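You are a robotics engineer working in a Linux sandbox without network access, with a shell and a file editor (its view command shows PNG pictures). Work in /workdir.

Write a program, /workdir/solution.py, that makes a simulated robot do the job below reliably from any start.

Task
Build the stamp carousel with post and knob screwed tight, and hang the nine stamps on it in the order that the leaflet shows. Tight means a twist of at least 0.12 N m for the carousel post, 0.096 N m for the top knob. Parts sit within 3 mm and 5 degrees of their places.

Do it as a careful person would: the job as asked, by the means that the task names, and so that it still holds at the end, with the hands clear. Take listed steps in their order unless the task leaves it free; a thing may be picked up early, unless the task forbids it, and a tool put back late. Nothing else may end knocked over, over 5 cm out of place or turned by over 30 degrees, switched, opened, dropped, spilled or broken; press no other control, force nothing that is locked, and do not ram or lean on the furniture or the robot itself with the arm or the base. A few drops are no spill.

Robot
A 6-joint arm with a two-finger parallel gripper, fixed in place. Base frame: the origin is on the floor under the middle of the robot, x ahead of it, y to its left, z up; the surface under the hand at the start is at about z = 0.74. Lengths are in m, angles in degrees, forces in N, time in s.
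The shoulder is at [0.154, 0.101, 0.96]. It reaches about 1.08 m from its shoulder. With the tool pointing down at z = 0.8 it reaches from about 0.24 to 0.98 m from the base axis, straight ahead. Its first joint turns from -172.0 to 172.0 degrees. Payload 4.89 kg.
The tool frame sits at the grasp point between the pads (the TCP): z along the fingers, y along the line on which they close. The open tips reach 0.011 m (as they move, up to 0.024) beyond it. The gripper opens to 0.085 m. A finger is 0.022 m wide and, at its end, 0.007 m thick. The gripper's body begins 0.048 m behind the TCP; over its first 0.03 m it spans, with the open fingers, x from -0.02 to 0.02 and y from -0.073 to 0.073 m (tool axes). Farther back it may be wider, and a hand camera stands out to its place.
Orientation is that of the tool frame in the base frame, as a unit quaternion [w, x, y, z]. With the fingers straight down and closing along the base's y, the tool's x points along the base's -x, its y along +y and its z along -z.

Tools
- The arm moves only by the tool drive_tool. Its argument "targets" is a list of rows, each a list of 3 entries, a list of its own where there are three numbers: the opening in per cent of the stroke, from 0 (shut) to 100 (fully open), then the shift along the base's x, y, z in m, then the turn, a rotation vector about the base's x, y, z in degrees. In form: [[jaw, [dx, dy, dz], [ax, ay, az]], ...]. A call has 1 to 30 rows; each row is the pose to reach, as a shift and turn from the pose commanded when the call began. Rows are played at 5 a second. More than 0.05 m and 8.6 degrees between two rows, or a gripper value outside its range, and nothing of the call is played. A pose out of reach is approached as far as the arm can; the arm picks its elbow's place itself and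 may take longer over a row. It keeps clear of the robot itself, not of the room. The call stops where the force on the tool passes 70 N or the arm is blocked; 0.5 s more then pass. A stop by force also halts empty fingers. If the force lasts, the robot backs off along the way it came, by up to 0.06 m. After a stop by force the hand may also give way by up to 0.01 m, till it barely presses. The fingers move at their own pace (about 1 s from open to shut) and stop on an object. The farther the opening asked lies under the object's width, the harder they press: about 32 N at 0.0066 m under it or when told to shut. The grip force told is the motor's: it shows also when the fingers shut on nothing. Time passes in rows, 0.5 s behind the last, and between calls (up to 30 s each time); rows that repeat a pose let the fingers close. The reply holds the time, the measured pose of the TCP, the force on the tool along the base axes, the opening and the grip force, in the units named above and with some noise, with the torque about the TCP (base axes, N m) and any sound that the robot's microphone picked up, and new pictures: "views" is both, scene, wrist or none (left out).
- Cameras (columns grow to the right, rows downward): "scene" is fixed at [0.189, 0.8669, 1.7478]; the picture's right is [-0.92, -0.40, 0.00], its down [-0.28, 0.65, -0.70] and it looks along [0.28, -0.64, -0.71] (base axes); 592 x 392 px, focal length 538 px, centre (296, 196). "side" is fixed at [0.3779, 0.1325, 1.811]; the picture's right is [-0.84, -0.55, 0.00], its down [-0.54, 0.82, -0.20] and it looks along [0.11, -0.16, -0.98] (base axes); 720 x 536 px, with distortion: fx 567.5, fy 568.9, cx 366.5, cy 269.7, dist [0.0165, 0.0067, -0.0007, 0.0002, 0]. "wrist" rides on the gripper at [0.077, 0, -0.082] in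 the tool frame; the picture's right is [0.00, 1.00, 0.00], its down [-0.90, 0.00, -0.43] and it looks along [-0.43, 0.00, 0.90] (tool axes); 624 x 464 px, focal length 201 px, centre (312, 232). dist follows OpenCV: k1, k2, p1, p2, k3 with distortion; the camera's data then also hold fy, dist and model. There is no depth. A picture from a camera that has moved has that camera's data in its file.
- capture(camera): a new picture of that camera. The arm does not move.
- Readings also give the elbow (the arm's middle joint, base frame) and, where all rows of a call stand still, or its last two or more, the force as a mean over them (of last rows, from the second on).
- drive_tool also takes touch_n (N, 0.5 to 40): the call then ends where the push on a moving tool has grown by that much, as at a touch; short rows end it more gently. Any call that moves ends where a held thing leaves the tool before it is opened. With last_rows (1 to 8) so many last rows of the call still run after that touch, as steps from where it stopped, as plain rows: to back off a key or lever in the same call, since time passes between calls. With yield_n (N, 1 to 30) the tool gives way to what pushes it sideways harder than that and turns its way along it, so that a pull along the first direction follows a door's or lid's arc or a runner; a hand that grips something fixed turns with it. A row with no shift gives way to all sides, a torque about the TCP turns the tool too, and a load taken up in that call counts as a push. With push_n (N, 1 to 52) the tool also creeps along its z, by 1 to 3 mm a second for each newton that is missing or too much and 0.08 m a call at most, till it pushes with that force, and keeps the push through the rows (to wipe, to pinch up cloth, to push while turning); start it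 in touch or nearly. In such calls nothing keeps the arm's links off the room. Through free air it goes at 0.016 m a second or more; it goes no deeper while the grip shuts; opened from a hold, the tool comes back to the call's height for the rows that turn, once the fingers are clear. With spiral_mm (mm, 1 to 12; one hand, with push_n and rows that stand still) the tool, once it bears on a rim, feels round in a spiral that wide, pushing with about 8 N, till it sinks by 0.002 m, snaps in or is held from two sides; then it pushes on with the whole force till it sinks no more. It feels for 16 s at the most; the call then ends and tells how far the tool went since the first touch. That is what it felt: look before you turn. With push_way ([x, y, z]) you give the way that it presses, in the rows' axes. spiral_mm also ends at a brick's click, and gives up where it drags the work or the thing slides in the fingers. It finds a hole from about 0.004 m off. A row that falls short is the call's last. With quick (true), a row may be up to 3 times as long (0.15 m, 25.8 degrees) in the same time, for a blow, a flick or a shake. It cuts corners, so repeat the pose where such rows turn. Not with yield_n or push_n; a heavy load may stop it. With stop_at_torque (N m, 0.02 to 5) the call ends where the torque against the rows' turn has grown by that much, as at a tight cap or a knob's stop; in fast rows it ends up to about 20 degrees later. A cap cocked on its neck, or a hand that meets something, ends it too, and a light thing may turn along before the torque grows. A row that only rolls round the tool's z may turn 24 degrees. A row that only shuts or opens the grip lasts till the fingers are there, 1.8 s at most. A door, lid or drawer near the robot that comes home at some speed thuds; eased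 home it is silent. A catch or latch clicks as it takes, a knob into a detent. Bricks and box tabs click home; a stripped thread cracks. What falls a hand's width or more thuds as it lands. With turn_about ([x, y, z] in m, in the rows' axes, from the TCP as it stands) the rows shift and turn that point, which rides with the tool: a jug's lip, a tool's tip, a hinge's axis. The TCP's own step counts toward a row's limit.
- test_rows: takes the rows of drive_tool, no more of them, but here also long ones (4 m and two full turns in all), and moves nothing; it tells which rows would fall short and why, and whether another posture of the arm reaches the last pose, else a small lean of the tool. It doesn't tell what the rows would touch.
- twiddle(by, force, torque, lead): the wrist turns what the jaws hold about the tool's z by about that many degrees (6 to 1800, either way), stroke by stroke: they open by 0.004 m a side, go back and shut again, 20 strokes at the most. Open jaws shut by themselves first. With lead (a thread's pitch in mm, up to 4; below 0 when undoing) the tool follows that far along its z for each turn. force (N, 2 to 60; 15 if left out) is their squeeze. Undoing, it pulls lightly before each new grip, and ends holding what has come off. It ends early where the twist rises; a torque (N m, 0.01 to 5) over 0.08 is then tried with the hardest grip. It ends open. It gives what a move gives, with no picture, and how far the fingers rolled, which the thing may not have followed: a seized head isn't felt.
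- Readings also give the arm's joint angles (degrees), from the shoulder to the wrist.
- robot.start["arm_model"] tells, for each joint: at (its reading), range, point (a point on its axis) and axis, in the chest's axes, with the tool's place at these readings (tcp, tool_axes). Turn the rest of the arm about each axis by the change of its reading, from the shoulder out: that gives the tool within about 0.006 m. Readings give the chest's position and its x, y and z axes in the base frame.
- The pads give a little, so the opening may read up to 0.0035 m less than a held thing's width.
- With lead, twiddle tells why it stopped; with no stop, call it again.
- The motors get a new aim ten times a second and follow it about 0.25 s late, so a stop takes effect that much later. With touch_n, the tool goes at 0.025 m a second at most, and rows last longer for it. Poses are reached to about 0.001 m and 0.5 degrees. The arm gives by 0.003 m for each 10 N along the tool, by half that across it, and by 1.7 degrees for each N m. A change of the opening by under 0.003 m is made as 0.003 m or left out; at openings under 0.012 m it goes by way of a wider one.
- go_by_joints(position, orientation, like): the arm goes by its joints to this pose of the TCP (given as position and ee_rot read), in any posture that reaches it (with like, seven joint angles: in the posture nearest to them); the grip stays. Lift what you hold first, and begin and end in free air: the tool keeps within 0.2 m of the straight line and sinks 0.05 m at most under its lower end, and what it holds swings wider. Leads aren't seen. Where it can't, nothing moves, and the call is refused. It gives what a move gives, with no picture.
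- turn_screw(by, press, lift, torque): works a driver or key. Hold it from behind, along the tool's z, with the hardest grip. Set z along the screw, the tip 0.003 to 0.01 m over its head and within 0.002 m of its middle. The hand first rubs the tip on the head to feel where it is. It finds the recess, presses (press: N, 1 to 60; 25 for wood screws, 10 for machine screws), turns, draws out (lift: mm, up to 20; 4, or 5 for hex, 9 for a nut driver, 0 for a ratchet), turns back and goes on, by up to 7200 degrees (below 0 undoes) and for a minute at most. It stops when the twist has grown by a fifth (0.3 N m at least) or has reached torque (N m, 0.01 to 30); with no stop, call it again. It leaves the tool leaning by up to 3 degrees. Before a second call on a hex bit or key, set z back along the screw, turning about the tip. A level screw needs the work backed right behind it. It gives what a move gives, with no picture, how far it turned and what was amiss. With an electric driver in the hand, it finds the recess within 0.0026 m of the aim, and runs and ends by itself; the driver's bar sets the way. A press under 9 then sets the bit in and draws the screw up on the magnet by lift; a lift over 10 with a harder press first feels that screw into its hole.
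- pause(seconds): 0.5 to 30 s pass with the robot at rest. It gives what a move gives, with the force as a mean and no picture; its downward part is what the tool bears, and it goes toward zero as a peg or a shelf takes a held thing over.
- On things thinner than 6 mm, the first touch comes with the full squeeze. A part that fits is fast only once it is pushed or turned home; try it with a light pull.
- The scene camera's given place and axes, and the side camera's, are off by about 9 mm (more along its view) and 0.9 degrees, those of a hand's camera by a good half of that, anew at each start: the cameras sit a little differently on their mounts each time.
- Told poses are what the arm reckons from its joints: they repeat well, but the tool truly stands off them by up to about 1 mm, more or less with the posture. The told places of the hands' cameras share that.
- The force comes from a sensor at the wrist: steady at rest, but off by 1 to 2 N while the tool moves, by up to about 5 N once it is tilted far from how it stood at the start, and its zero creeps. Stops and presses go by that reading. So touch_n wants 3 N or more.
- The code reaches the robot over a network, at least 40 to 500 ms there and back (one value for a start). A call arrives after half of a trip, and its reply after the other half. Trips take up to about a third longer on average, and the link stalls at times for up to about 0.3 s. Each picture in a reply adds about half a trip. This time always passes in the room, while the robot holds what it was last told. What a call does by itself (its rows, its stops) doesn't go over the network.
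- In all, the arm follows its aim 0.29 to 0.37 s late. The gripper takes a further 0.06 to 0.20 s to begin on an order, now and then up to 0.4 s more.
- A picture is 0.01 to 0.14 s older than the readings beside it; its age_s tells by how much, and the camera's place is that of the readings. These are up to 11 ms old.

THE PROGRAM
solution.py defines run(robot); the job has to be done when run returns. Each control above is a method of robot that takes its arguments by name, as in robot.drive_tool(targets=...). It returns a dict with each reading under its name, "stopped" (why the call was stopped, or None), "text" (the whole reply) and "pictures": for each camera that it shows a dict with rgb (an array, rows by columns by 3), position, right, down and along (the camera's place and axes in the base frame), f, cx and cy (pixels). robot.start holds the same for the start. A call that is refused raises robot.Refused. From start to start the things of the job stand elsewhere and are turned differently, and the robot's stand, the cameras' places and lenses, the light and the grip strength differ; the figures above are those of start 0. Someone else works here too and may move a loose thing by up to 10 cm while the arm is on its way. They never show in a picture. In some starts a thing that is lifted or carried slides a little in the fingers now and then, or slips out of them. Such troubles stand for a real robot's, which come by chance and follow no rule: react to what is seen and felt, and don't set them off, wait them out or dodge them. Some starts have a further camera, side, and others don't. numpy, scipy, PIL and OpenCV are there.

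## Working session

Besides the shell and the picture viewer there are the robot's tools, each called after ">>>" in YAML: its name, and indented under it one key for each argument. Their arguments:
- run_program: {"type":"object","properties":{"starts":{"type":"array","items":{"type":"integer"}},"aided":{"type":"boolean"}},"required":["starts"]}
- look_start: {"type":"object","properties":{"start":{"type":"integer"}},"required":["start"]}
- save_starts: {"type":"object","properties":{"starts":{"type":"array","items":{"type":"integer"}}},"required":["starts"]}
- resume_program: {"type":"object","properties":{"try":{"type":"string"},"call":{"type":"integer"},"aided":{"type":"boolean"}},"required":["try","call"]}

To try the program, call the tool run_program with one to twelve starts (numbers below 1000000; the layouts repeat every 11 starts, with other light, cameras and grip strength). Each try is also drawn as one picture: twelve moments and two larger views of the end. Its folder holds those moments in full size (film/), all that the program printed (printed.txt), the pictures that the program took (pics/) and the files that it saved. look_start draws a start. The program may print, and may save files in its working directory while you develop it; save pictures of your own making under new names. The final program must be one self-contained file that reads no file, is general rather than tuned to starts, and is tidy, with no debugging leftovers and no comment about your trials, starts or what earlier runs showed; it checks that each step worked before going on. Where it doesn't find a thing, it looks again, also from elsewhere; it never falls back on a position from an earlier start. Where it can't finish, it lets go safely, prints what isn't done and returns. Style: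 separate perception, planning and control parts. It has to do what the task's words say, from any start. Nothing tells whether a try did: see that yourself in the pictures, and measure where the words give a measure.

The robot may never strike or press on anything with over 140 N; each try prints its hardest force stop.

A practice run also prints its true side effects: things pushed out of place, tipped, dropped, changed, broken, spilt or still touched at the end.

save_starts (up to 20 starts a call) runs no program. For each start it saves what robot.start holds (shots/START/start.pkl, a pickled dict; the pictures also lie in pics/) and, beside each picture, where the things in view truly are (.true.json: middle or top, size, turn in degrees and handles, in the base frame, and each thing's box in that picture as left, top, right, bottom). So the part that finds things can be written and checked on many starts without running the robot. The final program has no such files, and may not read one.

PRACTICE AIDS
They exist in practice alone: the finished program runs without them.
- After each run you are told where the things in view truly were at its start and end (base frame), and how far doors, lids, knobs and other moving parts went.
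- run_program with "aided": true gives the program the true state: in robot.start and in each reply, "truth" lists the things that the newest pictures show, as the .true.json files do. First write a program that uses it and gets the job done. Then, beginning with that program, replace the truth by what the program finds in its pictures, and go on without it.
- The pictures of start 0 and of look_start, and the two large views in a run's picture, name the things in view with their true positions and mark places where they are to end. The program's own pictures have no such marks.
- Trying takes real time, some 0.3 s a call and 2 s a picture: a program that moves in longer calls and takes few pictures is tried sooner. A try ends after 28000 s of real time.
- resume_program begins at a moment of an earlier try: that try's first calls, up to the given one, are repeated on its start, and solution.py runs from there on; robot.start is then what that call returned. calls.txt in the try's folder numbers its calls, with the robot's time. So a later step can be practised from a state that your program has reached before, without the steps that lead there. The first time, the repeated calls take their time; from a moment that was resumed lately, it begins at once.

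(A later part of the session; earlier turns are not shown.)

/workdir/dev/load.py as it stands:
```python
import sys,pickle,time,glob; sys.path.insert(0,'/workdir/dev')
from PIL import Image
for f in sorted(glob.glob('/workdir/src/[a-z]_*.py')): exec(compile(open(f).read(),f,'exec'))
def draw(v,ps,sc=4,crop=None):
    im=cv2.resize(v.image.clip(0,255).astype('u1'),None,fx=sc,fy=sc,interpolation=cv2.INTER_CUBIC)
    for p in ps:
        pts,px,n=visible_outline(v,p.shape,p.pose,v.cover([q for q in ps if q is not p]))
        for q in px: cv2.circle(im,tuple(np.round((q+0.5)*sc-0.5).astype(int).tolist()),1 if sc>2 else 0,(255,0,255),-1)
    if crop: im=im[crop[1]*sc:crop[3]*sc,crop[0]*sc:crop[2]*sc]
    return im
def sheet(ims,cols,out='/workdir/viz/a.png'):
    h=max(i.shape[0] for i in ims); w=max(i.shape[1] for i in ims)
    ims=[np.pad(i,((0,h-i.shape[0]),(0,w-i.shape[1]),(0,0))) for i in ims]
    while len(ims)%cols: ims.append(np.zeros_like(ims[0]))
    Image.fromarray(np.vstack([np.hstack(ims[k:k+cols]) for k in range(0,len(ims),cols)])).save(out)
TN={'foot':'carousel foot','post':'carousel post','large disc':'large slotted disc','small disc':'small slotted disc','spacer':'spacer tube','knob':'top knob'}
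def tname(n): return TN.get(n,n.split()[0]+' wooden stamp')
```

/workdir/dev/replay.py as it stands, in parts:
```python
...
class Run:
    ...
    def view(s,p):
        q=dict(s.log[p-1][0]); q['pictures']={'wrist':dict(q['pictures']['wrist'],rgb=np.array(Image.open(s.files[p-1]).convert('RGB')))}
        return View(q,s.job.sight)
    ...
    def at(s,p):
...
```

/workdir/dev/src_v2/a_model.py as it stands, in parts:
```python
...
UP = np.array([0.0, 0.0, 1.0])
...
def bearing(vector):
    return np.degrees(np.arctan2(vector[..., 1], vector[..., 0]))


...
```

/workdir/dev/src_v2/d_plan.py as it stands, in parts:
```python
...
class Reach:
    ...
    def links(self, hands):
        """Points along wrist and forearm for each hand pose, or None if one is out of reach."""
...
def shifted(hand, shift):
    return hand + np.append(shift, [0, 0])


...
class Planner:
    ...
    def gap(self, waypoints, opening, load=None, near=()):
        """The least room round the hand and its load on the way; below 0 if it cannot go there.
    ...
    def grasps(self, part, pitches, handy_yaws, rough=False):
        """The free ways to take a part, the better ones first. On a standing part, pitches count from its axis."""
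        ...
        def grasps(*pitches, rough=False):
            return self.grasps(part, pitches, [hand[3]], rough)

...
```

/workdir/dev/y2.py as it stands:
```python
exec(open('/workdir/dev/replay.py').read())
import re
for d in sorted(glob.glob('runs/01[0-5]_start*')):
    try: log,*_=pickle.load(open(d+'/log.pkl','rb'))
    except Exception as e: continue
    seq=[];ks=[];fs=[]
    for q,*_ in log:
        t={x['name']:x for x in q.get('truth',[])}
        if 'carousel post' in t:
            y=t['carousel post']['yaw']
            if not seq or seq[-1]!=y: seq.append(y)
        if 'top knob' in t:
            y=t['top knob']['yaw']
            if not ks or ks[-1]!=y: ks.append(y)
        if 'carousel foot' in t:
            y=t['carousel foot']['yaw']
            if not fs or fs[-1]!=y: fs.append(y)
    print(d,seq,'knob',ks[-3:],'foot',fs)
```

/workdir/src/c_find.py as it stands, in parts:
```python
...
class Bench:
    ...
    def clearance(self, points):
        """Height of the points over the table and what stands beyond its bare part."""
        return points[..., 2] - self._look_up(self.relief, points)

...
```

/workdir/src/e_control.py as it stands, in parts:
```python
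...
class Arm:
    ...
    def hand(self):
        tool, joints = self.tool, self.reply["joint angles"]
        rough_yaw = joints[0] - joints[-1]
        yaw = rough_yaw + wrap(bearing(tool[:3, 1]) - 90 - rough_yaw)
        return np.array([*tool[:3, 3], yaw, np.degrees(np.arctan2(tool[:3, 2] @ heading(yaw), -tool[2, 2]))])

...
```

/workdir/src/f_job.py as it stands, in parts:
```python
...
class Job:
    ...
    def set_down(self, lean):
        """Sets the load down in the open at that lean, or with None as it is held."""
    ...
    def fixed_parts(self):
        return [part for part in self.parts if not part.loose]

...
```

>>> run_program:
  starts: [33,34,35,36,37,38,39,40,41,42,43]
  aided: true

```text
start 33: the program ran to its end; ended at 614 s after 206 calls; force stops 0; side effects: none; picture: runs/019_start33/film.png
truly, at the start (base frame, m): spacer tube middle [0.712, 0.092, 0.781], turned -90.0 degrees; large slotted disc middle [0.633, 0.202, 0.756], turned -90.0 degrees; red wooden stamp middle [0.557, -0.108, 0.78], turned 58.0 degrees; orange wooden stamp middle [0.497, 0.116, 0.78], turned 59.0 degrees; yellow wooden stamp middle [0.703, -0.398, 0.753], turned 177.0 degrees; green wooden stamp middle [0.494, 0.282, 0.78], turned -44.0 degrees; blue wooden stamp middle [0.44, 0.064, 0.78], turned -35.0 degrees; small slotted disc middle [0.637, -0.223, 0.756], turned -90.0 degrees; pink wooden stamp middle [0.517, 0.221, 0.78], turned 25.0 degrees; purple wooden stamp middle [0.467, -0.27, 0.78], turned -5.0 degrees; teal wooden stamp middle [0.499, -0.078, 0.78], turned -98.0 degrees; white wooden stamp middle [0.435, 0.35, 0.78], turned -32.0 degrees; carousel post middle [0.692, -0.113, 0.835], turned -90.0 degrees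; top knob middle [0.653, -0.371, 0.753], turned -159.0 degrees
truly, at the end (base frame, m): spacer tube middle [0.712, 0.092, 0.781], turned -90.0 degrees; large slotted disc middle [0.597, 0.001, 0.838], turned -90.0 degrees; red wooden stamp middle [0.527, -0.158, 0.78], turned 73.0 degrees; orange wooden stamp middle [0.497, 0.116, 0.78], turned 59.0 degrees; yellow wooden stamp middle [0.618, 0.187, 0.78], turned 132.0 degrees; green wooden stamp middle [0.653, 0.043, 0.819], turned -111.0 degrees; blue wooden stamp middle [0.574, 0.068, 0.819], turned -106.0 degrees; small slotted disc middle [0.637, -0.223, 0.756], turned -90.0 degrees; pink wooden stamp middle [0.517, 0.221, 0.78], turned 25.0 degrees; purple wooden stamp middle [0.467, -0.27, 0.78], turned -5.0 degrees; teal wooden stamp middle [0.467, -0.099, 0.78], turned -98.0 degrees; white wooden stamp middle [0.435, 0.35, 0.78], turned -32.0 degrees; carousel post middle [0.597, 0.002, 0.857], turned -71.0 degrees; top knob middle [0.653, -0.371, 0.753], turned -159.0 degrees; carousel foot middle [0.597, 0.002, 0.761], turned -90.0 degrees; green work board middle [0.587, 0.002, 0.748], turned -90.0 degrees
 is no free way for the hand.
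yellow stamp: there is no free way for the hand.
While looking round: there is no free way for the hand.
yellow stamp: there is no free way for the hand.
While looking round: there is no free way for the hand.
yellow stamp: there is no free way for the hand.
While looking round: there is no free way for the hand.
yellow stamp: there is no free way for the hand.
While looking round: there is no free way for the hand.
orange stamp: there is no free way for the hand.
While looking round: there is no free way for the hand.
orange stamp: there is no free way for the hand.
While looking round: there is no free way for the hand.
orange stamp: there is no free way for the hand.
While looking round: there is no free way for the hand.
orange stamp: there is no free way for the hand.
While looking round: there is no free way for the hand.
orange stamp: there is no free way for the hand.
While looking round: there is no free way for the hand.
orange stamp: there is no free way for the hand.
While looking round: there is no free way for the hand.
red stamp: there is no free way for the hand.
While looking round: there is no free way for the hand.
red stamp: there is no free way for the hand.
While looking round: there is no free way for the hand.
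red stamp: there is no free way for the hand.
While looking round: there is no free way for the hand.
red stamp: there is no free way for the hand.
While looking round: there is no free way for the hand.
red stamp: there is no free way for the hand.
While looking round: there is no free way for the hand.
red stamp: there is no free way for the hand.
While looking round: there is no free way for the hand.
spacer: there is no free way for the hand.
While looking round: there is no free way for the hand.
spacer: there is no free way for the hand.
While looking round: there is no free way for the hand.
spacer: there is no free way for the hand.
While looking round: there is no free way for the hand.
spacer: there is no free way for the hand.
While looking round: there is no free way for the hand.
spacer: there is no free way for the hand.
While looking round: there is no free way for the hand.
spacer: there is no free way for the hand.
While looking round: there is no free way for the hand.
Stopped: there is no free way for the hand.
Stopped: there is no free way for the hand.
Not done: yellow stamp, orange stamp, red stamp, spacer, small disc, knob, white stamp, teal stamp, purple stamp, pink stamp.

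start 34: the program ran to its end; ended at 1178 s after 346 calls; force stops 0; side effects: none; picture: runs/019_start34/film.png
truly, at the start (base frame, m): spacer tube middle [0.812, -0.008, 0.781], turned -90.0 degrees; large slotted disc middle [0.733, 0.102, 0.756], turned -90.0 degrees; red wooden stamp middle [0.807, -0.436, 0.78], turned 59.0 degrees; orange wooden stamp middle [0.616, 0.001, 0.78], turned -39.0 degrees; yellow wooden stamp middle [0.618, -0.217, 0.78], turned -64.0 degrees; green wooden stamp middle [0.577, 0.197, 0.78], turned -90.0 degrees; blue wooden stamp middle [0.543, -0.211, 0.78], turned -96.0 degrees; small slotted disc middle [0.737, -0.323, 0.756], turned -90.0 degrees; pink wooden stamp middle [0.597, 0.139, 0.78], turned 31.0 degrees; purple wooden stamp middle [0.831, -0.316, 0.78], turned 2.0 degrees; teal wooden stamp middle [0.602, -0.1, 0.78], turned 74.0 degrees; white wooden stamp middle [0.536, 0.145, 0.78], turned 61.0 degrees; carousel post middle [0.792, -0.213, 0.835], turned -90.0 degrees; top knob middle [0.747, -0.431, 0.759], turned 116.0 degrees
truly, at the end (base frame, m): spacer tube middle [0.697, -0.1, 0.883], turned 60.0 degrees; large slotted disc middle [0.697, -0.1, 0.838], turned -89.0 degrees; red wooden stamp middle [0.627, -0.101, 0.819], turned -17.0 degrees; orange wooden stamp middle [0.677, -0.167, 0.819], turned -100.0 degrees; yellow wooden stamp middle [0.754, -0.14, 0.819], turned 36.0 degrees; green wooden stamp middle [0.753, -0.057, 0.819], turned -156.0 degrees; blue wooden stamp middle [0.674, -0.033, 0.819], turned -47.0 degrees; small slotted disc middle [0.697, -0.099, 0.928], turned -89.0 degrees; pink wooden stamp middle [0.651, -0.099, 0.909], turned -57.0 degrees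; purple wooden stamp middle [0.697, -0.146, 0.909], turned 92.0 degrees; teal wooden stamp middle [0.743, -0.099, 0.909], turned -14.0 degrees; white wooden stamp middle [0.696, -0.054, 0.909], turned 14.0 degrees; carousel post middle [0.697, -0.099, 0.857], turned -90.0 degrees; top knob middle [0.697, -0.099, 0.952], turned 131.0 degrees; carousel foot middle [0.697, -0.099, 0.761], turned -91.0 degrees; green work board middle [0.687, -0.098, 0.748], turned -90.0 degrees
The carousel is built and all nine stamps hang on it.

start 35: the program ran to its end; ended at 1115 s after 364 calls; force stops 0; side effects: none; picture: runs/019_start35/film.png
truly, at the start (base frame, m): spacer tube middle [0.58, -0.012, 0.781], turned -80.0 degrees; large slotted disc middle [0.683, 0.102, 0.756], turned -90.0 degrees; red wooden stamp middle [0.485, -0.336, 0.78], turned 100.0 degrees; orange wooden stamp middle [0.511, 0.013, 0.78], turned -4.0 degrees; yellow wooden stamp middle [0.595, -0.269, 0.78], turned -22.0 degrees; green wooden stamp middle [0.527, 0.197, 0.78], turned -90.0 degrees; blue wooden stamp middle [0.791, -0.271, 0.78], turned 59.0 degrees; small slotted disc middle [0.687, -0.323, 0.756], turned -90.0 degrees; pink wooden stamp middle [0.517, 0.073, 0.78], turned -160.0 degrees; purple wooden stamp middle [0.56, -0.339, 0.78], turned 15.0 degrees; teal wooden stamp middle [0.519, -0.215, 0.78], turned 156.0 degrees; white wooden stamp middle [0.604, 0.243, 0.78], turned -177.0 degrees; carousel post middle [0.742, -0.213, 0.835], turned -90.0 degrees; top knob middle [0.773, -0.098, 0.759], turned 154.0 degrees; carousel foot middle [0.647, -0.098, 0.761], turned -90.0 degrees; green work board middle [0.637, -0.098, 0.748], turned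 -90.0 degrees
truly, at the end (base frame, m): spacer tube middle [0.647, -0.098, 0.883], turned -21.0 degrees; large slotted disc middle [0.647, -0.098, 0.838], turned -18.0 degrees; red wooden stamp middle [0.577, -0.099, 0.819], turned 18.0 degrees; orange wooden stamp middle [0.626, -0.165, 0.819], turned -66.0 degrees; yellow wooden stamp middle [0.704, -0.139, 0.819], turned 77.0 degrees; green wooden stamp middle [0.703, -0.057, 0.819], turned -157.0 degrees; blue wooden stamp middle [0.625, -0.032, 0.819], turned -29.0 degrees; small slotted disc middle [0.647, -0.099, 0.928], turned -91.0 degrees; pink wooden stamp middle [0.6, -0.098, 0.909], turned 109.0 degrees; purple wooden stamp middle [0.646, -0.145, 0.909], turned 104.0 degrees; teal wooden stamp middle [0.693, -0.1, 0.909], turned 79.0 degrees; white wooden stamp middle [0.648, -0.053, 0.909], turned -93.0 degrees; carousel post middle [0.647, -0.099, 0.857], turned -75.0 degrees; top knob middle [0.647, -0.099, 0.952], turned 158.0 degrees; carousel foot middle [0.647, -0.099, 0.761], turned -90.0 degrees; green work board middle [0.637, -0.098, 0.748], turned -90.0 degrees
The carousel is built and all nine stamps hang on it.

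start 36: the program ran to its end; ended at 1242 s after 374 calls; force stops 0; side effects: none; picture: runs/019_start36/film.png
truly, at the start (base frame, m): spacer tube middle [0.641, 0.104, 0.781], turned -158.0 degrees; large slotted disc middle [0.792, 0.217, 0.756], turned -138.0 degrees; red wooden stamp middle [0.885, -0.119, 0.78], turned 111.0 degrees; orange wooden stamp middle [0.647, 0.054, 0.78], turned 149.0 degrees; yellow wooden stamp middle [0.65, -0.115, 0.78], turned 109.0 degrees; green wooden stamp middle [0.602, 0.247, 0.78], turned 176.0 degrees; blue wooden stamp middle [0.595, -0.17, 0.78], turned 168.0 degrees; small slotted disc middle [0.704, -0.216, 0.756], turned -12.0 degrees; pink wooden stamp middle [0.593, 0.145, 0.78], turned -137.0 degrees; purple wooden stamp middle [0.732, -0.336, 0.78], turned 155.0 degrees; teal wooden stamp middle [0.6, -0.291, 0.78], turned -134.0 degrees; white wooden stamp middle [0.6, 0.295, 0.78], turned 92.0 degrees; carousel post middle [0.842, -0.163, 0.835], turned -90.0 degrees; top knob middle [0.881, -0.32, 0.759], turned 14.0 degrees; carousel foot middle [0.747, -0.048, 0.761], turned -90.0 degrees; green work board middle [0.737, -0.048, 0.748], turned -90.0 degrees
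truly, at the end (base frame, m): spacer tube middle [0.747, -0.047, 0.883], turned -128.0 degrees; large slotted disc middle [0.747, -0.048, 0.838], turned -90.0 degrees; red wooden stamp middle [0.676, -0.048, 0.819], turned 34.0 degrees; orange wooden stamp middle [0.725, -0.115, 0.819], turned 87.0 degrees; yellow wooden stamp middle [0.802, -0.089, 0.819], turned -154.0 degrees; green wooden stamp middle [0.803, -0.007, 0.819], turned 109.0 degrees; blue wooden stamp middle [0.725, 0.019, 0.819], turned 169.0 degrees; small slotted disc middle [0.747, -0.048, 0.928], turned 90.0 degrees; pink wooden stamp middle [0.7, -0.048, 0.909], turned 134.0 degrees; purple wooden stamp middle [0.747, -0.094, 0.909], turned 65.0 degrees; teal wooden stamp middle [0.793, -0.047, 0.909], turned 135.0 degrees; white wooden stamp middle [0.746, -0.002, 0.909], turned 48.0 degrees; carousel post middle [0.746, -0.048, 0.857], turned -77.0 degrees; top knob middle [0.746, -0.048, 0.952], turned 14.0 degrees; carousel foot middle [0.746, -0.048, 0.761], turned -91.0 degrees; green work board middle [0.737, -0.048, 0.748], turned -90.0 degrees
The carousel is built and all nine stamps hang on it.

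start 37: the program ran to its end; ended at 1188 s after 387 calls; force stops 0; side effects: none; picture: runs/019_start37/film.png
truly, at the start (base frame, m): spacer tube middle [0.523, 0.273, 0.781], turned -42.0 degrees; large slotted disc middle [0.683, 0.252, 0.756], turned -90.0 degrees; red wooden stamp middle [0.486, -0.06, 0.78], turned -114.0 degrees; orange wooden stamp middle [0.537, 0.217, 0.78], turned -90.0 degrees; yellow wooden stamp middle [0.57, -0.045, 0.78], turned -117.0 degrees; green wooden stamp middle [0.527, 0.347, 0.78], turned -90.0 degrees; blue wooden stamp middle [0.759, 0.088, 0.78], turned -79.0 degrees; small slotted disc middle [0.648, -0.271, 0.756], turned -60.0 degrees; pink wooden stamp middle [0.515, 0.128, 0.78], turned 33.0 degrees; purple wooden stamp middle [0.523, -0.291, 0.78], turned -137.0 degrees; teal wooden stamp middle [0.493, 0.037, 0.78], turned -169.0 degrees; white wooden stamp middle [0.622, 0.393, 0.78], turned 165.0 degrees; carousel post middle [0.742, -0.063, 0.835], turned -90.0 degrees; top knob middle [0.781, -0.32, 0.753], turned 66.0 degrees
truly, at the end (base frame, m): spacer tube middle [0.647, 0.052, 0.883], turned -37.0 degrees; large slotted disc middle [0.647, 0.053, 0.838], turned -16.0 degrees; red wooden stamp middle [0.577, 0.051, 0.819], turned -175.0 degrees; orange wooden stamp middle [0.627, -0.014, 0.819], turned -153.0 degrees; yellow wooden stamp middle [0.705, 0.013, 0.819], turned -109.0 degrees; green wooden stamp middle [0.703, 0.095, 0.819], turned -157.0 degrees; blue wooden stamp middle [0.624, 0.118, 0.819], turned -88.0 degrees; small slotted disc middle [0.647, 0.052, 0.928], turned -92.0 degrees; pink wooden stamp middle [0.601, 0.054, 0.909], turned -58.0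 degrees; purple wooden stamp middle [0.646, 0.006, 0.909], turned -50.0 degrees; teal wooden stamp middle [0.693, 0.051, 0.909], turned 99.0 degrees; white wooden stamp middle [0.649, 0.099, 0.909], turned 119.0 degrees; carousel post middle [0.647, 0.052, 0.857], turned -76.0 degrees; top knob middle [0.647, 0.052, 0.952], turned 124.0 degrees; carousel foot middle [0.647, 0.052, 0.761], turned -90.0 degrees; green work board middle [0.637, 0.052, 0.748], turned -90.0 degrees
The carousel is built and all nine stamps hang on it.

start 38: the program ran to its end; ended at 1297 s after 423 calls; force stops 0; side effects: none; picture: runs/019_start38/film.png
truly, at the start (base frame, m): spacer tube middle [0.494, 0.1, 0.781], turned -139.0 degrees; large slotted disc middle [0.683, 0.152, 0.756], turned -90.0 degrees; red wooden stamp middle [0.487, -0.226, 0.78], turned -72.0 degrees; orange wooden stamp middle [0.524, 0.156, 0.78], turned -94.0 degrees; yellow wooden stamp middle [0.664, -0.45, 0.753], turned 11.0 degrees; green wooden stamp middle [0.563, 0.266, 0.78], turned 167.0 degrees; blue wooden stamp middle [0.545, 0.001, 0.78], turned 26.0 degrees; small slotted disc middle [0.524, -0.39, 0.756], turned 46.0 degrees; pink wooden stamp middle [0.552, 0.066, 0.78], turned 52.0 degrees; purple wooden stamp middle [0.784, -0.31, 0.78], turned -105.0 degrees; teal wooden stamp middle [0.772, -0.116, 0.78], turned -92.0 degrees; white wooden stamp middle [0.695, 0.29, 0.78], turned -65.0 degrees; carousel post middle [0.742, -0.163, 0.835], turned -90.0 degrees; top knob middle [0.543, -0.167, 0.759], turned 90.0 degrees
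truly, at the end (base frame, m): spacer tube middle [0.646, -0.048, 0.883], turned -145.0 degrees; large slotted disc middle [0.647, -0.047, 0.838], turned -17.0 degrees; red wooden stamp middle [0.577, -0.049, 0.819], turned -66.0 degrees; orange wooden stamp middle [0.627, -0.115, 0.819], turned -172.0 degrees; yellow wooden stamp middle [0.704, -0.087, 0.819], turned -20.0 degrees; green wooden stamp middle [0.702, -0.005, 0.819], turned 93.0 degrees; blue wooden stamp middle [0.624, 0.019, 0.819], turned 16.0 degrees; small slotted disc middle [0.647, -0.048, 0.928], turned 1.0 degrees; pink wooden stamp middle [0.6, -0.049, 0.909], turned -34.0 degrees; purple wooden stamp middle [0.647, -0.095, 0.909], turned 166.0 degrees; teal wooden stamp middle [0.692, -0.047, 0.909], turned -101.0 degrees; white wooden stamp middle [0.646, -0.001, 0.909], turned 15.0 degrees; carousel post middle [0.647, -0.048, 0.857], turned 151.0 degrees; top knob middle [0.647, -0.048, 0.952], turned 36.0 degrees; carousel foot middle [0.647, -0.048, 0.761], turned -90.0 degrees; green work board middle [0.637, -0.048, 0.748], turned -90.0 degrees
The carousel is built and all nine stamps hang on it.

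start 39: the program ran to its end; ended at 1156 s after 359 calls; force stops 0; side effects: none; picture: runs/019_start39/film.png
truly, at the start (base frame, m): spacer tube middle [0.862, 0.042, 0.781], turned -90.0 degrees; large slotted disc middle [0.817, 0.19, 0.756], turned -4.0 degrees; red wooden stamp middle [0.662, -0.151, 0.78], turned -149.0 degrees; orange wooden stamp middle [0.61, 0.172, 0.78], turned 23.0 degrees; yellow wooden stamp middle [0.862, -0.11, 0.78], turned -36.0 degrees; green wooden stamp middle [0.818, 0.06, 0.78], turned -113.0 degrees; blue wooden stamp middle [0.658, -0.257, 0.78], turned 59.0 degrees; small slotted disc middle [0.787, -0.273, 0.756], turned -90.0 degrees; pink wooden stamp middle [0.658, 0.198, 0.78], turned -2.0 degrees; purple wooden stamp middle [0.586, -0.334, 0.78], turned 71.0 degrees; teal wooden stamp middle [0.65, -0.01, 0.78], turned -158.0 degrees; white wooden stamp middle [0.695, 0.27, 0.78], turned -90.0 degrees; carousel post middle [0.842, -0.163, 0.835], turned -90.0 degrees; top knob middle [0.874, -0.393, 0.759], turned -145.0 degrees
truly, at the end (base frame, m): spacer tube middle [0.746, -0.048, 0.883], turned -92.0 degrees; large slotted disc middle [0.747, -0.048, 0.838], turned -91.0 degrees; red wooden stamp middle [0.676, -0.047, 0.819], turned 134.0 degrees; orange wooden stamp middle [0.724, -0.114, 0.819], turned -74.0 degrees; yellow wooden stamp middle [0.803, -0.09, 0.819], turned -28.0 degrees; green wooden stamp middle [0.803, -0.008, 0.819], turned -109.0 degrees; blue wooden stamp middle [0.726, 0.019, 0.819], turned 138.0 degrees; small slotted disc middle [0.746, -0.048, 0.928], turned -92.0 degrees; pink wooden stamp middle [0.7, -0.046, 0.909], turned 86.0 degrees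; purple wooden stamp middle [0.744, -0.094, 0.909], turned -20.0 degrees; teal wooden stamp middle [0.792, -0.049, 0.909], turned 98.0 degrees; white wooden stamp middle [0.748, -0.001, 0.909], turned -137.0 degrees; carousel post middle [0.747, -0.048, 0.857], turned -76.0 degrees; top knob middle [0.747, -0.048, 0.952], turned -142.0 degrees; carousel foot middle [0.747, -0.048, 0.761], turned -91.0 degrees; green work board middle [0.737, -0.048, 0.748], turned -90.0 degrees
The carousel is built and all nine stamps hang on it.

start 40: the program ran to its end; ended at 1468 s after 515 calls; force stops 0; side effects: none; picture: runs/019_start40/film.png
truly, at the start (base frame, m): spacer tube middle [0.854, 0.139, 0.781], turned -171.0 degrees; large slotted disc middle [0.788, 0.31, 0.756], turned -71.0 degrees; red wooden stamp middle [0.836, -0.349, 0.753], turned -170.0 degrees; orange wooden stamp middle [0.597, 0.202, 0.78], turned -36.0 degrees; yellow wooden stamp middle [0.632, -0.086, 0.78], turned 116.0 degrees; green wooden stamp middle [0.627, 0.347, 0.78], turned -90.0 degrees; blue wooden stamp middle [0.72, -0.353, 0.753], turned -177.0 degrees; small slotted disc middle [0.749, -0.201, 0.756], turned -6.0 degrees; pink wooden stamp middle [0.631, 0.269, 0.78], turned -114.0 degrees; purple wooden stamp middle [0.656, -0.343, 0.753], turned -2.0 degrees; teal wooden stamp middle [0.619, 0.045, 0.78], turned -98.0 degrees; white wooden stamp middle [0.625, 0.111, 0.78], turned 32.0 degrees; carousel post middle [0.842, -0.063, 0.835], turned -90.0 degrees; top knob middle [0.867, 0.03, 0.759], turned -21.0 degrees
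truly, at the end (base frame, m): spacer tube middle [0.747, 0.053, 0.883], turned -170.0 degrees; large slotted disc middle [0.747, 0.053, 0.838], turned -19.0 degrees; red wooden stamp middle [0.677, 0.054, 0.819], turned -170.0 degrees; orange wooden stamp middle [0.724, -0.013, 0.819], turned -114.0 degrees; yellow wooden stamp middle [0.803, 0.011, 0.819], turned -143.0 degrees; green wooden stamp middle [0.804, 0.093, 0.819], turned -114.0 degrees; blue wooden stamp middle [0.726, 0.12, 0.819], turned 164.0 degrees; small slotted disc middle [0.747, 0.053, 0.928], turned -1.0 degrees; pink wooden stamp middle [0.701, 0.054, 0.909], turned -24.0 degrees; purple wooden stamp middle [0.746, 0.007, 0.909], turned -13.0 degrees; teal wooden stamp middle [0.793, 0.051, 0.909], turned 167.0 degrees; white wooden stamp middle [0.749, 0.099, 0.909], turned 121.0 degrees; carousel post middle [0.747, 0.052, 0.857], turned -92.0 degrees; top knob middle [0.747, 0.052, 0.952], turned -148.0 degrees; carousel foot middle [0.747, 0.052, 0.761], turned -91.0 degrees; green work board middle [0.737, 0.052, 0.748], turned -90.0 degrees
large disc: the fingers did not close on it.
blue stamp: it slipped out of the fingers.
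small disc: it does not lie in the fingers as it should.
The carousel is built and all nine stamps hang on it.

start 41: the program ran to its end; ended at 1595 s after 435 calls; force stops 0; side effects: none; picture: runs/019_start41/film.png
truly, at the start (base frame, m): spacer tube middle [0.862, 0.042, 0.781], turned -90.0 degrees; large slotted disc middle [0.783, 0.152, 0.756], turned -90.0 degrees; red wooden stamp middle [0.591, -0.169, 0.78], turned 169.0 degrees; orange wooden stamp middle [0.608, 0.051, 0.78], turned -60.0 degrees; yellow wooden stamp middle [0.679, -0.184, 0.78], turned 149.0 degrees; green wooden stamp middle [0.657, 0.079, 0.78], turned 104.0 degrees; blue wooden stamp middle [0.597, -0.002, 0.78], turned -146.0 degrees; small slotted disc middle [0.787, -0.273, 0.756], turned -90.0 degrees; pink wooden stamp middle [0.663, 0.132, 0.78], turned 73.0 degrees; purple wooden stamp middle [0.844, -0.451, 0.753], turned 6.0 degrees; teal wooden stamp middle [0.885, -0.179, 0.78], turned -30.0 degrees; white wooden stamp middle [0.81, 0.354, 0.753], turned -179.0 degrees; carousel post middle [0.842, -0.163, 0.835], turned -90.0 degrees; top knob middle [0.639, -0.378, 0.759], turned 106.0 degrees; carousel foot middle [0.747, -0.048, 0.761], turned -90.0 degrees; green work board middle [0.737, -0.048, 0.748], turned -90.0 degrees
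truly, at the end (base frame, m): spacer tube middle [0.747, -0.047, 0.883], turned -60.0 degrees; large slotted disc middle [0.747, -0.046, 0.838], turned -19.0 degrees; red wooden stamp middle [0.677, -0.046, 0.819], turned 87.0 degrees; orange wooden stamp middle [0.725, -0.113, 0.819], turned -141.0 degrees; yellow wooden stamp middle [0.804, -0.089, 0.819], turned -112.0 degrees; green wooden stamp middle [0.804, -0.006, 0.819], turned 67.0 degrees; blue wooden stamp middle [0.726, 0.02, 0.819], turned -156.0 degrees; small slotted disc middle [0.747, -0.047, 0.928], turned 1.0 degrees; pink wooden stamp middle [0.701, -0.048, 0.909], turned -15.0 degrees; purple wooden stamp middle [0.748, -0.093, 0.909], turned -79.0 degrees; teal wooden stamp middle [0.793, -0.046, 0.909], turned -28.0 degrees; white wooden stamp middle [0.81, 0.354, 0.753], turned -179.0 degrees; carousel post middle [0.747, -0.047, 0.857], turned -90.0 degrees; top knob middle [0.747, -0.047, 0.952], turned 115.0 degrees; carousel foot middle [0.747, -0.047, 0.761], turned -91.0 degrees; green work board middle [0.737, -0.048, 0.748], turned -90.0 degrees
white stamp: there is no room to take it.
white stamp: there is no room to take it.
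white stamp: there is no room to take it.
white stamp: there is no room to take it.
white stamp: there is no room to take it.
white stamp: there is no room to take it.
Not done: white stamp.

start 42: the program ran to its end; ended at 1515 s after 452 calls; force stops 0; side effects: none; picture: runs/019_start42/film.png
truly, at the start (base frame, m): spacer tube middle [0.862, 0.042, 0.781], turned -90.0 degrees; large slotted disc middle [0.783, 0.152, 0.756], turned -90.0 degrees; red wooden stamp middle [0.632, -0.084, 0.78], turned -39.0 degrees; orange wooden stamp middle [0.638, 0.042, 0.78], turned -41.0 degrees; yellow wooden stamp middle [0.679, -0.337, 0.78], turned -101.0 degrees; green wooden stamp middle [0.627, 0.247, 0.78], turned -90.0 degrees; blue wooden stamp middle [0.871, -0.008, 0.78], turned -2.0 degrees; small slotted disc middle [0.834, -0.259, 0.756], turned 0.0 degrees; pink wooden stamp middle [0.612, 0.142, 0.78], turned 169.0 degrees; purple wooden stamp middle [0.69, -0.243, 0.78], turned -85.0 degrees; teal wooden stamp middle [0.588, 0.093, 0.78], turned 83.0 degrees; white wooden stamp middle [0.67, 0.345, 0.753], turned 3.0 degrees; carousel post middle [0.842, -0.163, 0.835], turned -90.0 degrees; top knob middle [0.889, -0.384, 0.759], turned 106.0 degrees
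truly, at the end (base frame, m): spacer tube middle [0.747, -0.048, 0.883], turned 31.0 degrees; large slotted disc middle [0.748, -0.047, 0.838], turned -17.0 degrees; red wooden stamp middle [0.677, -0.05, 0.819], turned -110.0 degrees; orange wooden stamp middle [0.727, -0.115, 0.819], turned -118.0 degrees; yellow wooden stamp middle [0.805, -0.088, 0.819], turned 2.0 degrees; green wooden stamp middle [0.803, -0.006, 0.819], turned -156.0 degrees; blue wooden stamp middle [0.724, 0.018, 0.819], turned 65.0 degrees; small slotted disc middle [0.748, -0.049, 0.928], turned 0.0 degrees; pink wooden stamp middle [0.701, -0.048, 0.909], turned 80.0 degrees; purple wooden stamp middle [0.747, -0.095, 0.909], turned 6.0 degrees; teal wooden stamp middle [0.794, -0.049, 0.909], turned -8.0 degrees; white wooden stamp middle [0.747, -0.002, 0.909], turned 75.0 degrees; carousel post middle [0.747, -0.049, 0.857], turned -91.0 degrees; top knob middle [0.747, -0.049, 0.952], turned 81.0 degrees; carousel foot middle [0.747, -0.049, 0.761], turned -90.0 degrees; green work board middle [0.737, -0.048, 0.748], turned -90.0 degrees
white stamp: it slipped out of the fingers.
The carousel is built and all nine stamps hang on it.

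start 43: the program ran to its end; ended at 1228 s after 411 calls; force stops 0; side effects: none; picture: runs/019_start43/film.png
truly, at the start (base frame, m): spacer tube middle [0.912, -0.008, 0.781], turned -90.0 degrees; large slotted disc middle [0.833, 0.102, 0.756], turned -90.0 degrees; red wooden stamp middle [0.92, -0.287, 0.78], turned -24.0 degrees; orange wooden stamp middle [0.712, 0.029, 0.78], turned -146.0 degrees; yellow wooden stamp middle [0.659, -0.301, 0.78], turned 99.0 degrees; green wooden stamp middle [0.649, 0.216, 0.78], turned -115.0 degrees; blue wooden stamp middle [0.908, -0.433, 0.78], turned -84.0 degrees; small slotted disc middle [0.784, -0.268, 0.756], turned -6.0 degrees; pink wooden stamp middle [0.668, 0.15, 0.78], turned -36.0 degrees; purple wooden stamp middle [0.688, -0.231, 0.78], turned -84.0 degrees; teal wooden stamp middle [0.672, -0.177, 0.78], turned -163.0 degrees; white wooden stamp middle [0.741, 0.234, 0.78], turned 24.0 degrees; carousel post middle [0.892, -0.213, 0.835], turned -90.0 degrees; top knob middle [0.935, -0.366, 0.759], turned -79.0 degrees
truly, at the end (base frame, m): spacer tube middle [0.796, -0.098, 0.883], turned 77.0 degrees; large slotted disc middle [0.796, -0.097, 0.838], turned -18.0 degrees; red wooden stamp middle [0.725, -0.097, 0.819], turned -81.0 degrees; orange wooden stamp middle [0.774, -0.164, 0.819], turned 136.0 degrees; yellow wooden stamp middle [0.852, -0.139, 0.819], turned -158.0 degrees; green wooden stamp middle [0.852, -0.056, 0.819], turned -171.0 degrees; blue wooden stamp middle [0.774, -0.031, 0.819], turned -105.0 degrees; small slotted disc middle [0.796, -0.098, 0.928], turned -1.0 degrees; pink wooden stamp middle [0.75, -0.097, 0.909], turned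 -130.0 degrees; purple wooden stamp middle [0.796, -0.144, 0.909], turned 9.0 degrees; teal wooden stamp middle [0.842, -0.099, 0.909], turned 137.0 degrees; white wooden stamp middle [0.797, -0.052, 0.909], turned -63.0 degrees; carousel post middle [0.796, -0.098, 0.857], turned -76.0 degrees; top knob middle [0.796, -0.098, 0.952], turned -82.0 degrees; carousel foot middle [0.796, -0.098, 0.761], turned -90.0 degrees; green work board middle [0.787, -0.098, 0.748], turned -90.0 degrees
The carousel is built and all nine stamps hang on it.
```

```bash
cd /workdir; python3 dev/chk.py 019 | cut -c1-260; grep -n "" runs/019_start33/log.txt | sed -n '60,112p' | cut -c1-210
```

```text
019_start33 t 614 worst top knob 426.5 foot -90.0 discs -90.0 -90.0 trueup 0 ["the fingers did not close on it ['mount_large_disc", "there is no free way for the hand ['hang', 'fetch'", "there is no free way for the hand ['hang', 'fetch'", "there is no free wa
019_start34 t 1168 worst orange 2.2 foot -91.0 discs -89.0 -89.0 trueup 0 []
019_start35 t 1105 worst pink 1.4 foot -90.0 discs -18.0 -91.0 trueup 1 []
019_start36 t 1232 worst teal 1.4 foot -91.0 discs -90.0 90.0 trueup 0 []
019_start37 t 1177 worst yellow 2.5 foot -90.0 discs -16.0 -92.0 trueup 0 []
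019_start38 t 1287 worst green 2.5 foot -90.0 discs -17.0 1.0 trueup 2 []
019_start39 t 1145 worst purple 3.0 foot -91.0 discs -91.0 -92.0 trueup 0 []
019_start40 t 1458 worst white 2.2 foot -91.0 discs -19.0 -1.0 trueup 2 ["the fingers did not close on it ['mount_large_disc", "it slipped out of the fingers ['hang', 'fetch', 's", "it does not lie in the fingers as it should ['moun"]
019_start41 t 1584 worst white 392.8 foot -91.0 discs -19.0 1.0 trueup 1 ["there is no room to take it ['hang', 'fetch', 'app", "there is no room to take it ['hang', 'fetch', 'app", "there is no room to take it ['hang', 'fetch', 'app", "there is no room to tak
019_start42 t 1505 worst yellow 2.5 foot -90.0 discs -17.0 0.0 trueup 1 ["it slipped out of the fingers ['hang', 'travel', '"]
019_start43 t 1218 worst red 1.4 foot -90.0 discs -18.0 -1.0 trueup 2 []
60: 447.8 c138 p33    drive_tool large disc [0.6013, 0.0027, 0.9669] [1.4, 0.5, -0.7] 0.0289 stopped in row 7: the force on the tool changed by as much a  [] 
61: 448.7 c139 p34  grip large disc 1.00 d [0.2, 0.1, -0.1] th 0.1 w 0.0289 [0.5946, 0.0023, 0.9467] lean 0.4 spin -0.1 ERR [-1.4, 0.3, -0.3] tilt 1 yaw -90.0
62: 462.2 c140 p34    drive_tool large disc [0.6018, 0.0024, 0.8869] [2.0, 0.3, -1.3] 0.0289   [] chest axes: [[1.0, 0.0, -0.0001], [0.0, 1.0, 0.0], [0.0001, 0.0, 1.0]]
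63: 464.7 c141 p34    drive_tool large disc [0.6015, 0.0025, 0.858] [1.4, 0.9, -1.5] 0.0289 stopped in row 10: the force on the tool changed by as much   [] 
64: 464.7 c141 p34  seated [-0.2, 0.2, 0.4] [0.602, 0.002, 0.858, 0.41, -31.465]
65: 469.3 c144 p35  turn large disc 0 0.2 true 0
66: 469.3 c144 p35  measure large disc 1 1.85 [-0.2, 0.1, 1.5] [0.595, 0.0021, 0.8374] lean 0.0 spin 0.2 ERR [-2.0, 0.1, -0.6] tilt 0 yaw -90.0
67: 469.3 c144 p35 == blue stamp
68: 475.7 c146 p36  follow blue stamp 1 True 1.54 [0.4388, 0.0641, 0.7799] lean 0.0 ERR [-1.2, 0.1, -0.1] tilt 0 yaw -36.0
69: 486.1 c151 p36  took blue stamp [0.439, 0.064, 0.818, 0.0, 0.0]  off [-0.2, 0.4, -0.1] 0.0244 [1.9, -0.5, -0.2]
70: 493.6 c154 p37  grip blue stamp 0.87 d [-0.3, -1.1, -0.5] th -0.4 w 0.0244 [0.5607, 0.1051, 0.83] lean 0.3 ERR [-1.3, 1.1, -0.0] tilt 0 yaw -107.0
71: 509.0 c162 p38  turn large disc 1 -0.0 true 0
72: 509.0 c162 p38  measure blue stamp 1 1.84 [0.2, 0.2, 0.0] [0.5734, 0.0687, 0.8184] lean 0.0 ERR [-1.6, -0.3, -0.6] tilt 1 yaw -106.0
73: 509.0 c162 p38 == green stamp
74: 513.2 c164 p39  follow green stamp 1 True 1.67 [0.4921, 0.282, 0.7799] lean 0.0 ERR [-1.9, 0.0, -0.1] tilt 0 yaw -44.0
75: 523.7 c169 p39  took green stamp [0.492, 0.282, 0.818, -75.0, 0.0]  off [-0.3, -0.1, 0.6] 0.0248 [0.9, -1.6, 0.5]
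76: 531.1 c172 p40  grip green stamp 0.66 d [-0.0, 0.7, -0.9] th -0.5 w 0.0248 [0.683, 0.0648, 0.8304] lean 0.9 ERR [0.0, 0.8, 0.4] tilt 2 yaw -113.0
77: 543.8 c178 p41  turn large disc 2 0.3 true 0
78: 543.8 c178 p41  measure green stamp 1 1.93 [-0.3, -0.4, -1.4] [0.6514, 0.0436, 0.8184] lean 0.0 ERR [-1.6, 0.6, -0.6] tilt 1 yaw -111.0
79: 543.8 c178 p41 == yellow stamp
80: 550.9 c180 p42  follow yellow stamp 1 True 1.59 [0.7016, -0.3978, 0.7508] lean 92.0 ERR [-1.4, 0.2, -2.2] tilt 92 yaw 177.0
81: 563.0 c185 p42  took yellow stamp [0.701, -0.422, 0.764, -92.296, 0.0]  off [-0.4, -0.4, 0.6] 0.0248 [0.8, -1.0, 0.1]
82: 563.0 c185 p42  set_down yellow stamp None
83: 576.7 c188 p42    drive_tool yellow stamp [0.6245, 0.1907, 0.7712] [1.6, -0.5, 0.0] 0.0248 stopped in row 13: the force on the tool changed by as much   [] 
84: 581.5 c191 p43  follow yellow stamp 1 True 1.63 [0.6455, 0.2026, 0.7586] lean 91.7 ERR [-1.5, 0.6, -0.4] tilt 91 yaw 118.0
85: 585.9 c193 p44  follow yellow stamp 1 True 1.73 [0.6459, 0.2025, 0.7578] lean 90.6 ERR [-1.1, 0.5, -1.2] tilt 91 yaw 118.0
86: 597.5 c198 p44  took yellow stamp [0.616, 0.186, 0.771, -151.978, -37.318]  off [-0.6, -0.3, 0.3] 0.0248 [0.6, -0.5, 1.2]
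87: 597.5 c198 p44  set_down yellow stamp 0
88: 605.4 c201 p45  grip yellow stamp 0.79 d [0.4, 0.3, 2.9] th 1.0 w 0.0244 [0.6151, 0.1857, 0.803] lean 0.9 ERR [-1.9, -0.3, -1.0] tilt 1 yaw 132.0
89: 609.8 c203 p45    drive_tool yellow stamp [0.6287, 0.1951, 0.8158] [1.9, -2.2, 1.2] 0.0244 stopped in row 8: the force on the tool changed by as much a  [] 
90: 614.4 c206 p46  follow yellow stamp 1 True 1.70 [0.6162, 0.1871, 0.7799] lean 0.0 ERR [-1.8, 0.1, -0.1] tilt 0 yaw 132.0
91: 614.4 c206 p46 RECOVER <run_path>.Trouble: there is no free way for the hand ['hang', 'fetch', 'approach', 'travel', 'route']
92: 614.4 c206 p46 == yellow stamp
93: 614.4 c206 p46 RECOVER <run_path>.Trouble: there is no free way for the hand ['hang', 'fetch', 'approach', 'travel', 'route']
94: 614.4 c206 p46 == yellow stamp
95: 614.4 c206 p46 RECOVER <run_path>.Trouble: there is no free way for the hand ['hang', 'fetch', 'approach', 'travel', 'route']
96: 614.4 c206 p46 == yellow stamp
97: 614.4 c206 p46 RECOVER <run_path>.Trouble: there is no free way for the hand ['hang', 'fetch', 'approach', 'travel', 'route']
98: 614.4 c206 p46 == yellow stamp
99: 614.4 c206 p46 RECOVER <run_path>.Trouble: there is no free way for the hand ['hang', 'fetch', 'approach', 'travel', 'route']
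100: 614.4 c206 p46 == yellow stamp
101: 614.4 c206 p46 RECOVER <run_path>.Trouble: there is no free way for the hand ['hang', 'fetch', 'approach', 'travel', 'route']
102: 614.4 c206 p46 == orange stamp
103: 614.4 c206 p46 RECOVER <run_path>.Trouble: there is no free way for the hand ['hang', 'fetch', 'approach', 'travel', 'route']
104: 614.4 c206 p46 == orange stamp
105: 614.4 c206 p46 RECOVER <run_path>.Trouble: there is no free way for the hand ['hang', 'fetch', 'approach', 'travel', 'route']
106: 614.4 c206 p46 == orange stamp
107: 614.4 c206 p46 RECOVER <run_path>.Trouble: there is no free way for the hand ['hang', 'fetch', 'approach', 'travel', 'route']
108: 614.4 c206 p46 == orange stamp
109: 614.4 c206 p46 RECOVER <run_path>.Trouble: there is no free way for the hand ['hang', 'fetch', 'approach', 'travel', 'route']
110: 614.4 c206 p46 == orange stamp
111: 614.4 c206 p46 RECOVER <run_path>.Trouble: there is no free way for the hand ['hang', 'fetch', 'approach', 'travel', 'route']
112: 614.4 c206 p46 == orange stamp
```

```bash
cd /workdir; grep -nE "white" runs/019_start41/log.txt | cut -c1-200 | head -30; grep -hE "twist |tighten" runs/019_start3[4-6]/log.txt | cut -c1-100 | head -40
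```

```text
10:  51.6 c19 p9  find white stamp 9 0.91 None true [0.81, 0.354, 0.753] 92
17:  51.6 c19 p9 LOOK_ROUND ['white stamp']
18:  95.1 c24 p11  find white stamp 11 1.48 [0.8109, 0.3551, 0.7531] lean 93.0 ERR [0.9, 1.1, 0.1] tilt 92 yaw -179.0
118:1000.0 c261 p51 == white stamp
128:1041.9 c272 p56  follow white stamp 5 True 1.59 [0.8104, 0.3545, 0.754] lean 92.4 ERR [0.4, 0.5, 1.0] tilt 92 yaw -179.0
130:1056.8 c276 p58 == white stamp
140:1098.3 c287 p63  follow white stamp 5 True 1.60 [0.8102, 0.3544, 0.7539] lean 92.1 ERR [0.2, 0.4, 0.9] tilt 92 yaw -179.0
142:1113.5 c291 p65 == white stamp
152:1156.2 c302 p70  follow white stamp 5 True 1.53 [0.8103, 0.3546, 0.7537] lean 92.3 ERR [0.3, 0.6, 0.7] tilt 92 yaw -179.0
154:1175.3 c306 p72 == white stamp
164:1216.9 c317 p77  follow white stamp 5 True 1.53 [0.8105, 0.3549, 0.7532] lean 92.2 ERR [0.5, 0.9, 0.2] tilt 92 yaw -179.0
166:1235.9 c321 p79 == white stamp
176:1279.4 c332 p84  follow white stamp 5 True 1.55 [0.8105, 0.3551, 0.7531] lean 92.3 ERR [0.5, 1.1, 0.1] tilt 92 yaw -179.0
178:1298.1 c336 p86 == white stamp
188:1340.7 c347 p91  follow white stamp 5 True 1.52 [0.8106, 0.3546, 0.7535] lean 92.2 ERR [0.6, 0.6, 0.5] tilt 92 yaw -179.0
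 242.3 c44 p11    twiddle None [0.6973, -0.0985, 0.9196] [0.2, 0.4, -0.2] 0.016 the twist at the wri
 264.3 c53 p12   twist -0.104 yaw 15.1
 266.2 c54 p12   twist 0.053 yaw 13.9
 267.9 c55 p12   twist 0.073 yaw 11.4
 269.7 c56 p12   twist 0.093 yaw 9.7
 271.4 c57 p12   twist 0.074 yaw 7.4
 273.2 c58 p12   twist 0.115 yaw 5.8
 275.0 c59 p12   twist 0.342 yaw 4.0
 275.0 c59 p12  tighten True [0.689, -0.099, 0.829, 3.952, 38.074]
 943.4 c254 p50    twiddle None [0.6972, -0.0996, 0.9698] [-0.3, 0.9, -2.1] 0.0439 the twist at the 
 255.3 c55 p12   twist -0.069 yaw 15.2
 256.8 c56 p12   twist 0.047 yaw 13.3
 258.4 c57 p12   twist 0.110 yaw 11.5
 259.9 c58 p12   twist 0.129 yaw 9.3
 261.5 c59 p12   twist 0.187 yaw 7.6
 263.0 c60 p12   twist 0.169 yaw 5.5
 263.0 c60 p12  tighten True [0.64, -0.1, 0.829, 5.55, 37.755]
 878.1 c263 p50    twiddle None [0.6475, -0.0992, 0.9686] [0.4, 1.3, -0.3] 0.0439 the twist at the w
 346.5 c59 p13   twist -0.074 yaw 14.9
 348.2 c60 p13   twist 0.106 yaw 13.0
 349.9 c61 p13   twist 0.096 yaw 11.1
 351.6 c62 p13   twist 0.017 yaw 9.2
 353.3 c63 p13   twist 0.113 yaw 7.0
 355.0 c64 p13   twist 0.076 yaw 5.2
 356.7 c65 p13   twist 0.052 yaw 3.4
 358.3 c66 p13   twist 0.118 yaw 1.1
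 360.0 c67 p13   twist 0.087 yaw -0.7
 361.7 c68 p13   twist 0.123 yaw -2.5
 363.4 c69 p13   twist 0.147 yaw -4.9
 365.1 c70 p13   twist 0.148 yaw -6.7
 366.8 c71 p13   twist 0.084 yaw -9.0
 368.5 c72 p13   twist -0.000 yaw -10.8
 370.2 c73 p13   twist 0.030 yaw -12.9
 371.8 c74 p13   twist -0.029 yaw -15.1
 371.8 c74 p13  tighten False [0.739, -0.045, 0.828, -15.082, 38.151]
 378.9 c77 p13   twist -0.039 yaw 14.7
 380.6 c78 p13   twist 0.044 yaw 13.3
 382.2 c79 p13   twist 0.073 yaw 11.1
 383.9 c80 p13   twist 0.075 yaw 9.1
 385.6 c81 p13   twist 0.038 yaw 7.0
```

```bash
cd /workdir; for s in 33 34 35 36 37 38 39 40 41 42 43; do python3 - <<E
import re
L=[l for l in open('runs/019_start$s/log.txt') if ' twist ' in l and 'twiddle' not in l or 'tighten' in l]
out=[];z=None
for l in L:
    if 'tighten' in l: out.append('T' if 'True' in l else 'F|'); z=None; continue
    v=float(l.split('twist')[1].split()[0])
    if z is None: z=v; out.append('(%.2f)'%v)
    else: out.append('%d'%round(100*(v-z)))
print($s,' '.join(out))
E
done; sed -i "s/01\[0-5\]/019/" dev/y2.py; python3 dev/y2.py
```

```text
33 (0.27) 9 5 10 13 20 24 33 T
34 (-0.10) 16 18 20 18 22 45 T
35 (-0.07) 12 18 20 26 24 T
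36 (-0.07) 18 17 9 19 15 13 19 16 20 22 22 16 7 10 4 F| (-0.04) 8 11 11 8 1 13 17 16 16 20 10 11 14 5 0 F| (-0.07) 27 19 T
37 (0.12) 15 16 18 19 21 20 33 T
38 (0.08) 16 18 21 28 T
39 (-0.05) 9 9 8 11 15 18 18 16 14 21 22 6 10 6 8 F| (-0.09) 19 19 20 14 17 15 24 25 T
40 (0.08) 13 18 16 19 18 20 21 15 18 18 18 19 21 22 23 F| (0.12) 12 16 23 21 21 25 T
41 (-0.06) 22 20 27 T
42 (-0.07) 27 33 T
43 (-0.06) 19 19 15 24 23 T
runs/019_start33 [-90.0, -75.0, -58.0, -71.0] knob [-159.0] foot [-90.0]
runs/019_start34 [-90.0, -89.0, -79.0, -90.0] knob [116.0, 131.0] foot [-90.0, -91.0]
runs/019_start35 [-90.0, -75.0, -59.0, -68.0, -75.0] knob [154.0, 165.0, 158.0] foot [-90.0]
runs/019_start36 [-90.0, -75.0, -58.0, -77.0] knob [14.0] foot [-90.0, -91.0]
runs/019_start37 [-90.0, -75.0, -64.0, -76.0] knob [66.0, 109.0, 124.0] foot [-90.0]
runs/019_start38 [-90.0, 150.0, 168.0, 160.0, 161.0, 151.0] knob [90.0, 45.0, 36.0] foot [-90.0]
runs/019_start39 [-90.0, -75.0, -58.0, -76.0] knob [-145.0, -142.0] foot [-90.0, -91.0]
runs/019_start40 [-90.0, -73.0, -92.0, -91.0, -92.0] knob [-30.0, -149.0, -148.0] foot [-90.0, -91.0]
runs/019_start41 [-90.0, -79.0, -84.0, -90.0] knob [106.0, 120.0, 115.0] foot [-90.0, -91.0]
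runs/019_start42 [-90.0, -91.0, -81.0, -84.0, -91.0] knob [90.0, 86.0, 81.0] foot [-90.0]
runs/019_start43 [-90.0, -75.0, -63.0, -73.0, -76.0] knob [-79.0, -82.0] foot [-90.0]
```

```bash
cd /workdir; cat > dev/y4.py <<'E'
exec(open('/workdir/dev/replay.py').read())
r=Run('019_start33'); j=r.at(46); pl=j.planner; h=j.arm.hand; print(h.round(3), j.arm.reply['joint angles'], j.arm.reply['width'])
print(j.reach.limits)
for w in (0.0424,0.047):
    print('gap here',pl.gap([h,h],w,near=j.fixed_parts()), j.reach.links(h[None]) is None)
for dz in (0.02,0.05,0.1,0.15): print(dz,pl.gap([h,shifted(h,dz*UP)],0.047,near=j.fixed_parts()), j.reach.links(shifted(h,dz*UP)[None]) is None)
r=Run('019_start41'); j=r.at(56); pl=j.planner; w=r.P['white']; print(w.pose.round(3), bearing(w.pose[:3,2]))
print('relief', [round(float(r.bench.clearance(np.array([x,0.354,0.74]))),3) for x in np.arange(0.76,0.98,0.02)])
for pitches,rough in (((0,-15,15),False),((-46,46,-38,38),False),((0,-20,20),True),((-35,35,-48),True),((-60,-72),True)):
    g=pl.grasps(w,pitches,[0],rough); print(pitches,rough,[x.hand.round(3).tolist() for x in g[:3]])
    for x in g[:3]:
        plan=pl.set_down(x.load,x.hand,None); print('    plan',plan and plan[1].round(3))
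for pitch in (0,-15,15,-30,30):
  for yaw in (-180,-90,0,90,180):
    for z in (0.765,0.86,0.9):
        print(int(j.reach.links(np.array([[0.81,0.354,z,yaw,pitch]])) is not None),end='')
    print(' ',end='')
  print(pitch)
sheet([draw(r.view(p),[w],1) for p in (55,56)],2)
E
python3 dev/y4.py
```

```text
[   0.682    0.226    0.86  -150.41    54.163] [13.2, 68.2, 0.0, 27.1, 42.3, 103.4, 170.2] 0.0436
[[-160.  160.]
 [ -90.  107.]
 [  16.  150.]
 [ -58.  265.]
 [  25.  155.]
 [-170.  170.]]
gap here -inf True
gap here -inf True
0.02 -inf True
0.05 -inf True
0.1 -inf True
0.15 -inf True
[[-0.001 -1.     0.013  0.81 ]
 [-0.051  0.013  0.999  0.321]
 [-0.999 -0.    -0.051  0.755]
 [ 0.     0.     0.     1.   ]] 89.25675792305235
relief [0.0, 0.0, 0.0, 0.0, 0.0, 0.0, 0.0, 0.0, 0.0, 0.0, 0.0]
(0, -15, 15) False []
(-46, 46, -38, 38) False []
(0, -20, 20) True [[0.811, 0.329, 0.771, 89.257, 0.0], [0.811, 0.323, 0.77, 89.257, 20.0], [0.811, 0.323, 0.77, -90.743, -20.0]]
    plan [ 0.753  0.187  0.777 90.     0.   ]
    plan [  0.765   0.227   0.776 150.     20.   ]
    plan [  0.753   0.181   0.776 -90.    -20.   ]
(-35, 35, -48) True [[0.814, 0.32, 0.768, -70.743, -35.0], [0.814, 0.32, 0.768, 109.257, 35.0]]
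    plan [  0.763   0.218   0.774 -30.    -35.   ]
    plan [  0.763   0.218   0.774 150.     35.   ]
(-60, -72) True []
000 111 111 111 111 0
000 111 111 111 111 -15
000 111 111 111 111 15
000 111 000 111 111 -30
000 111 111 111 000 30
```

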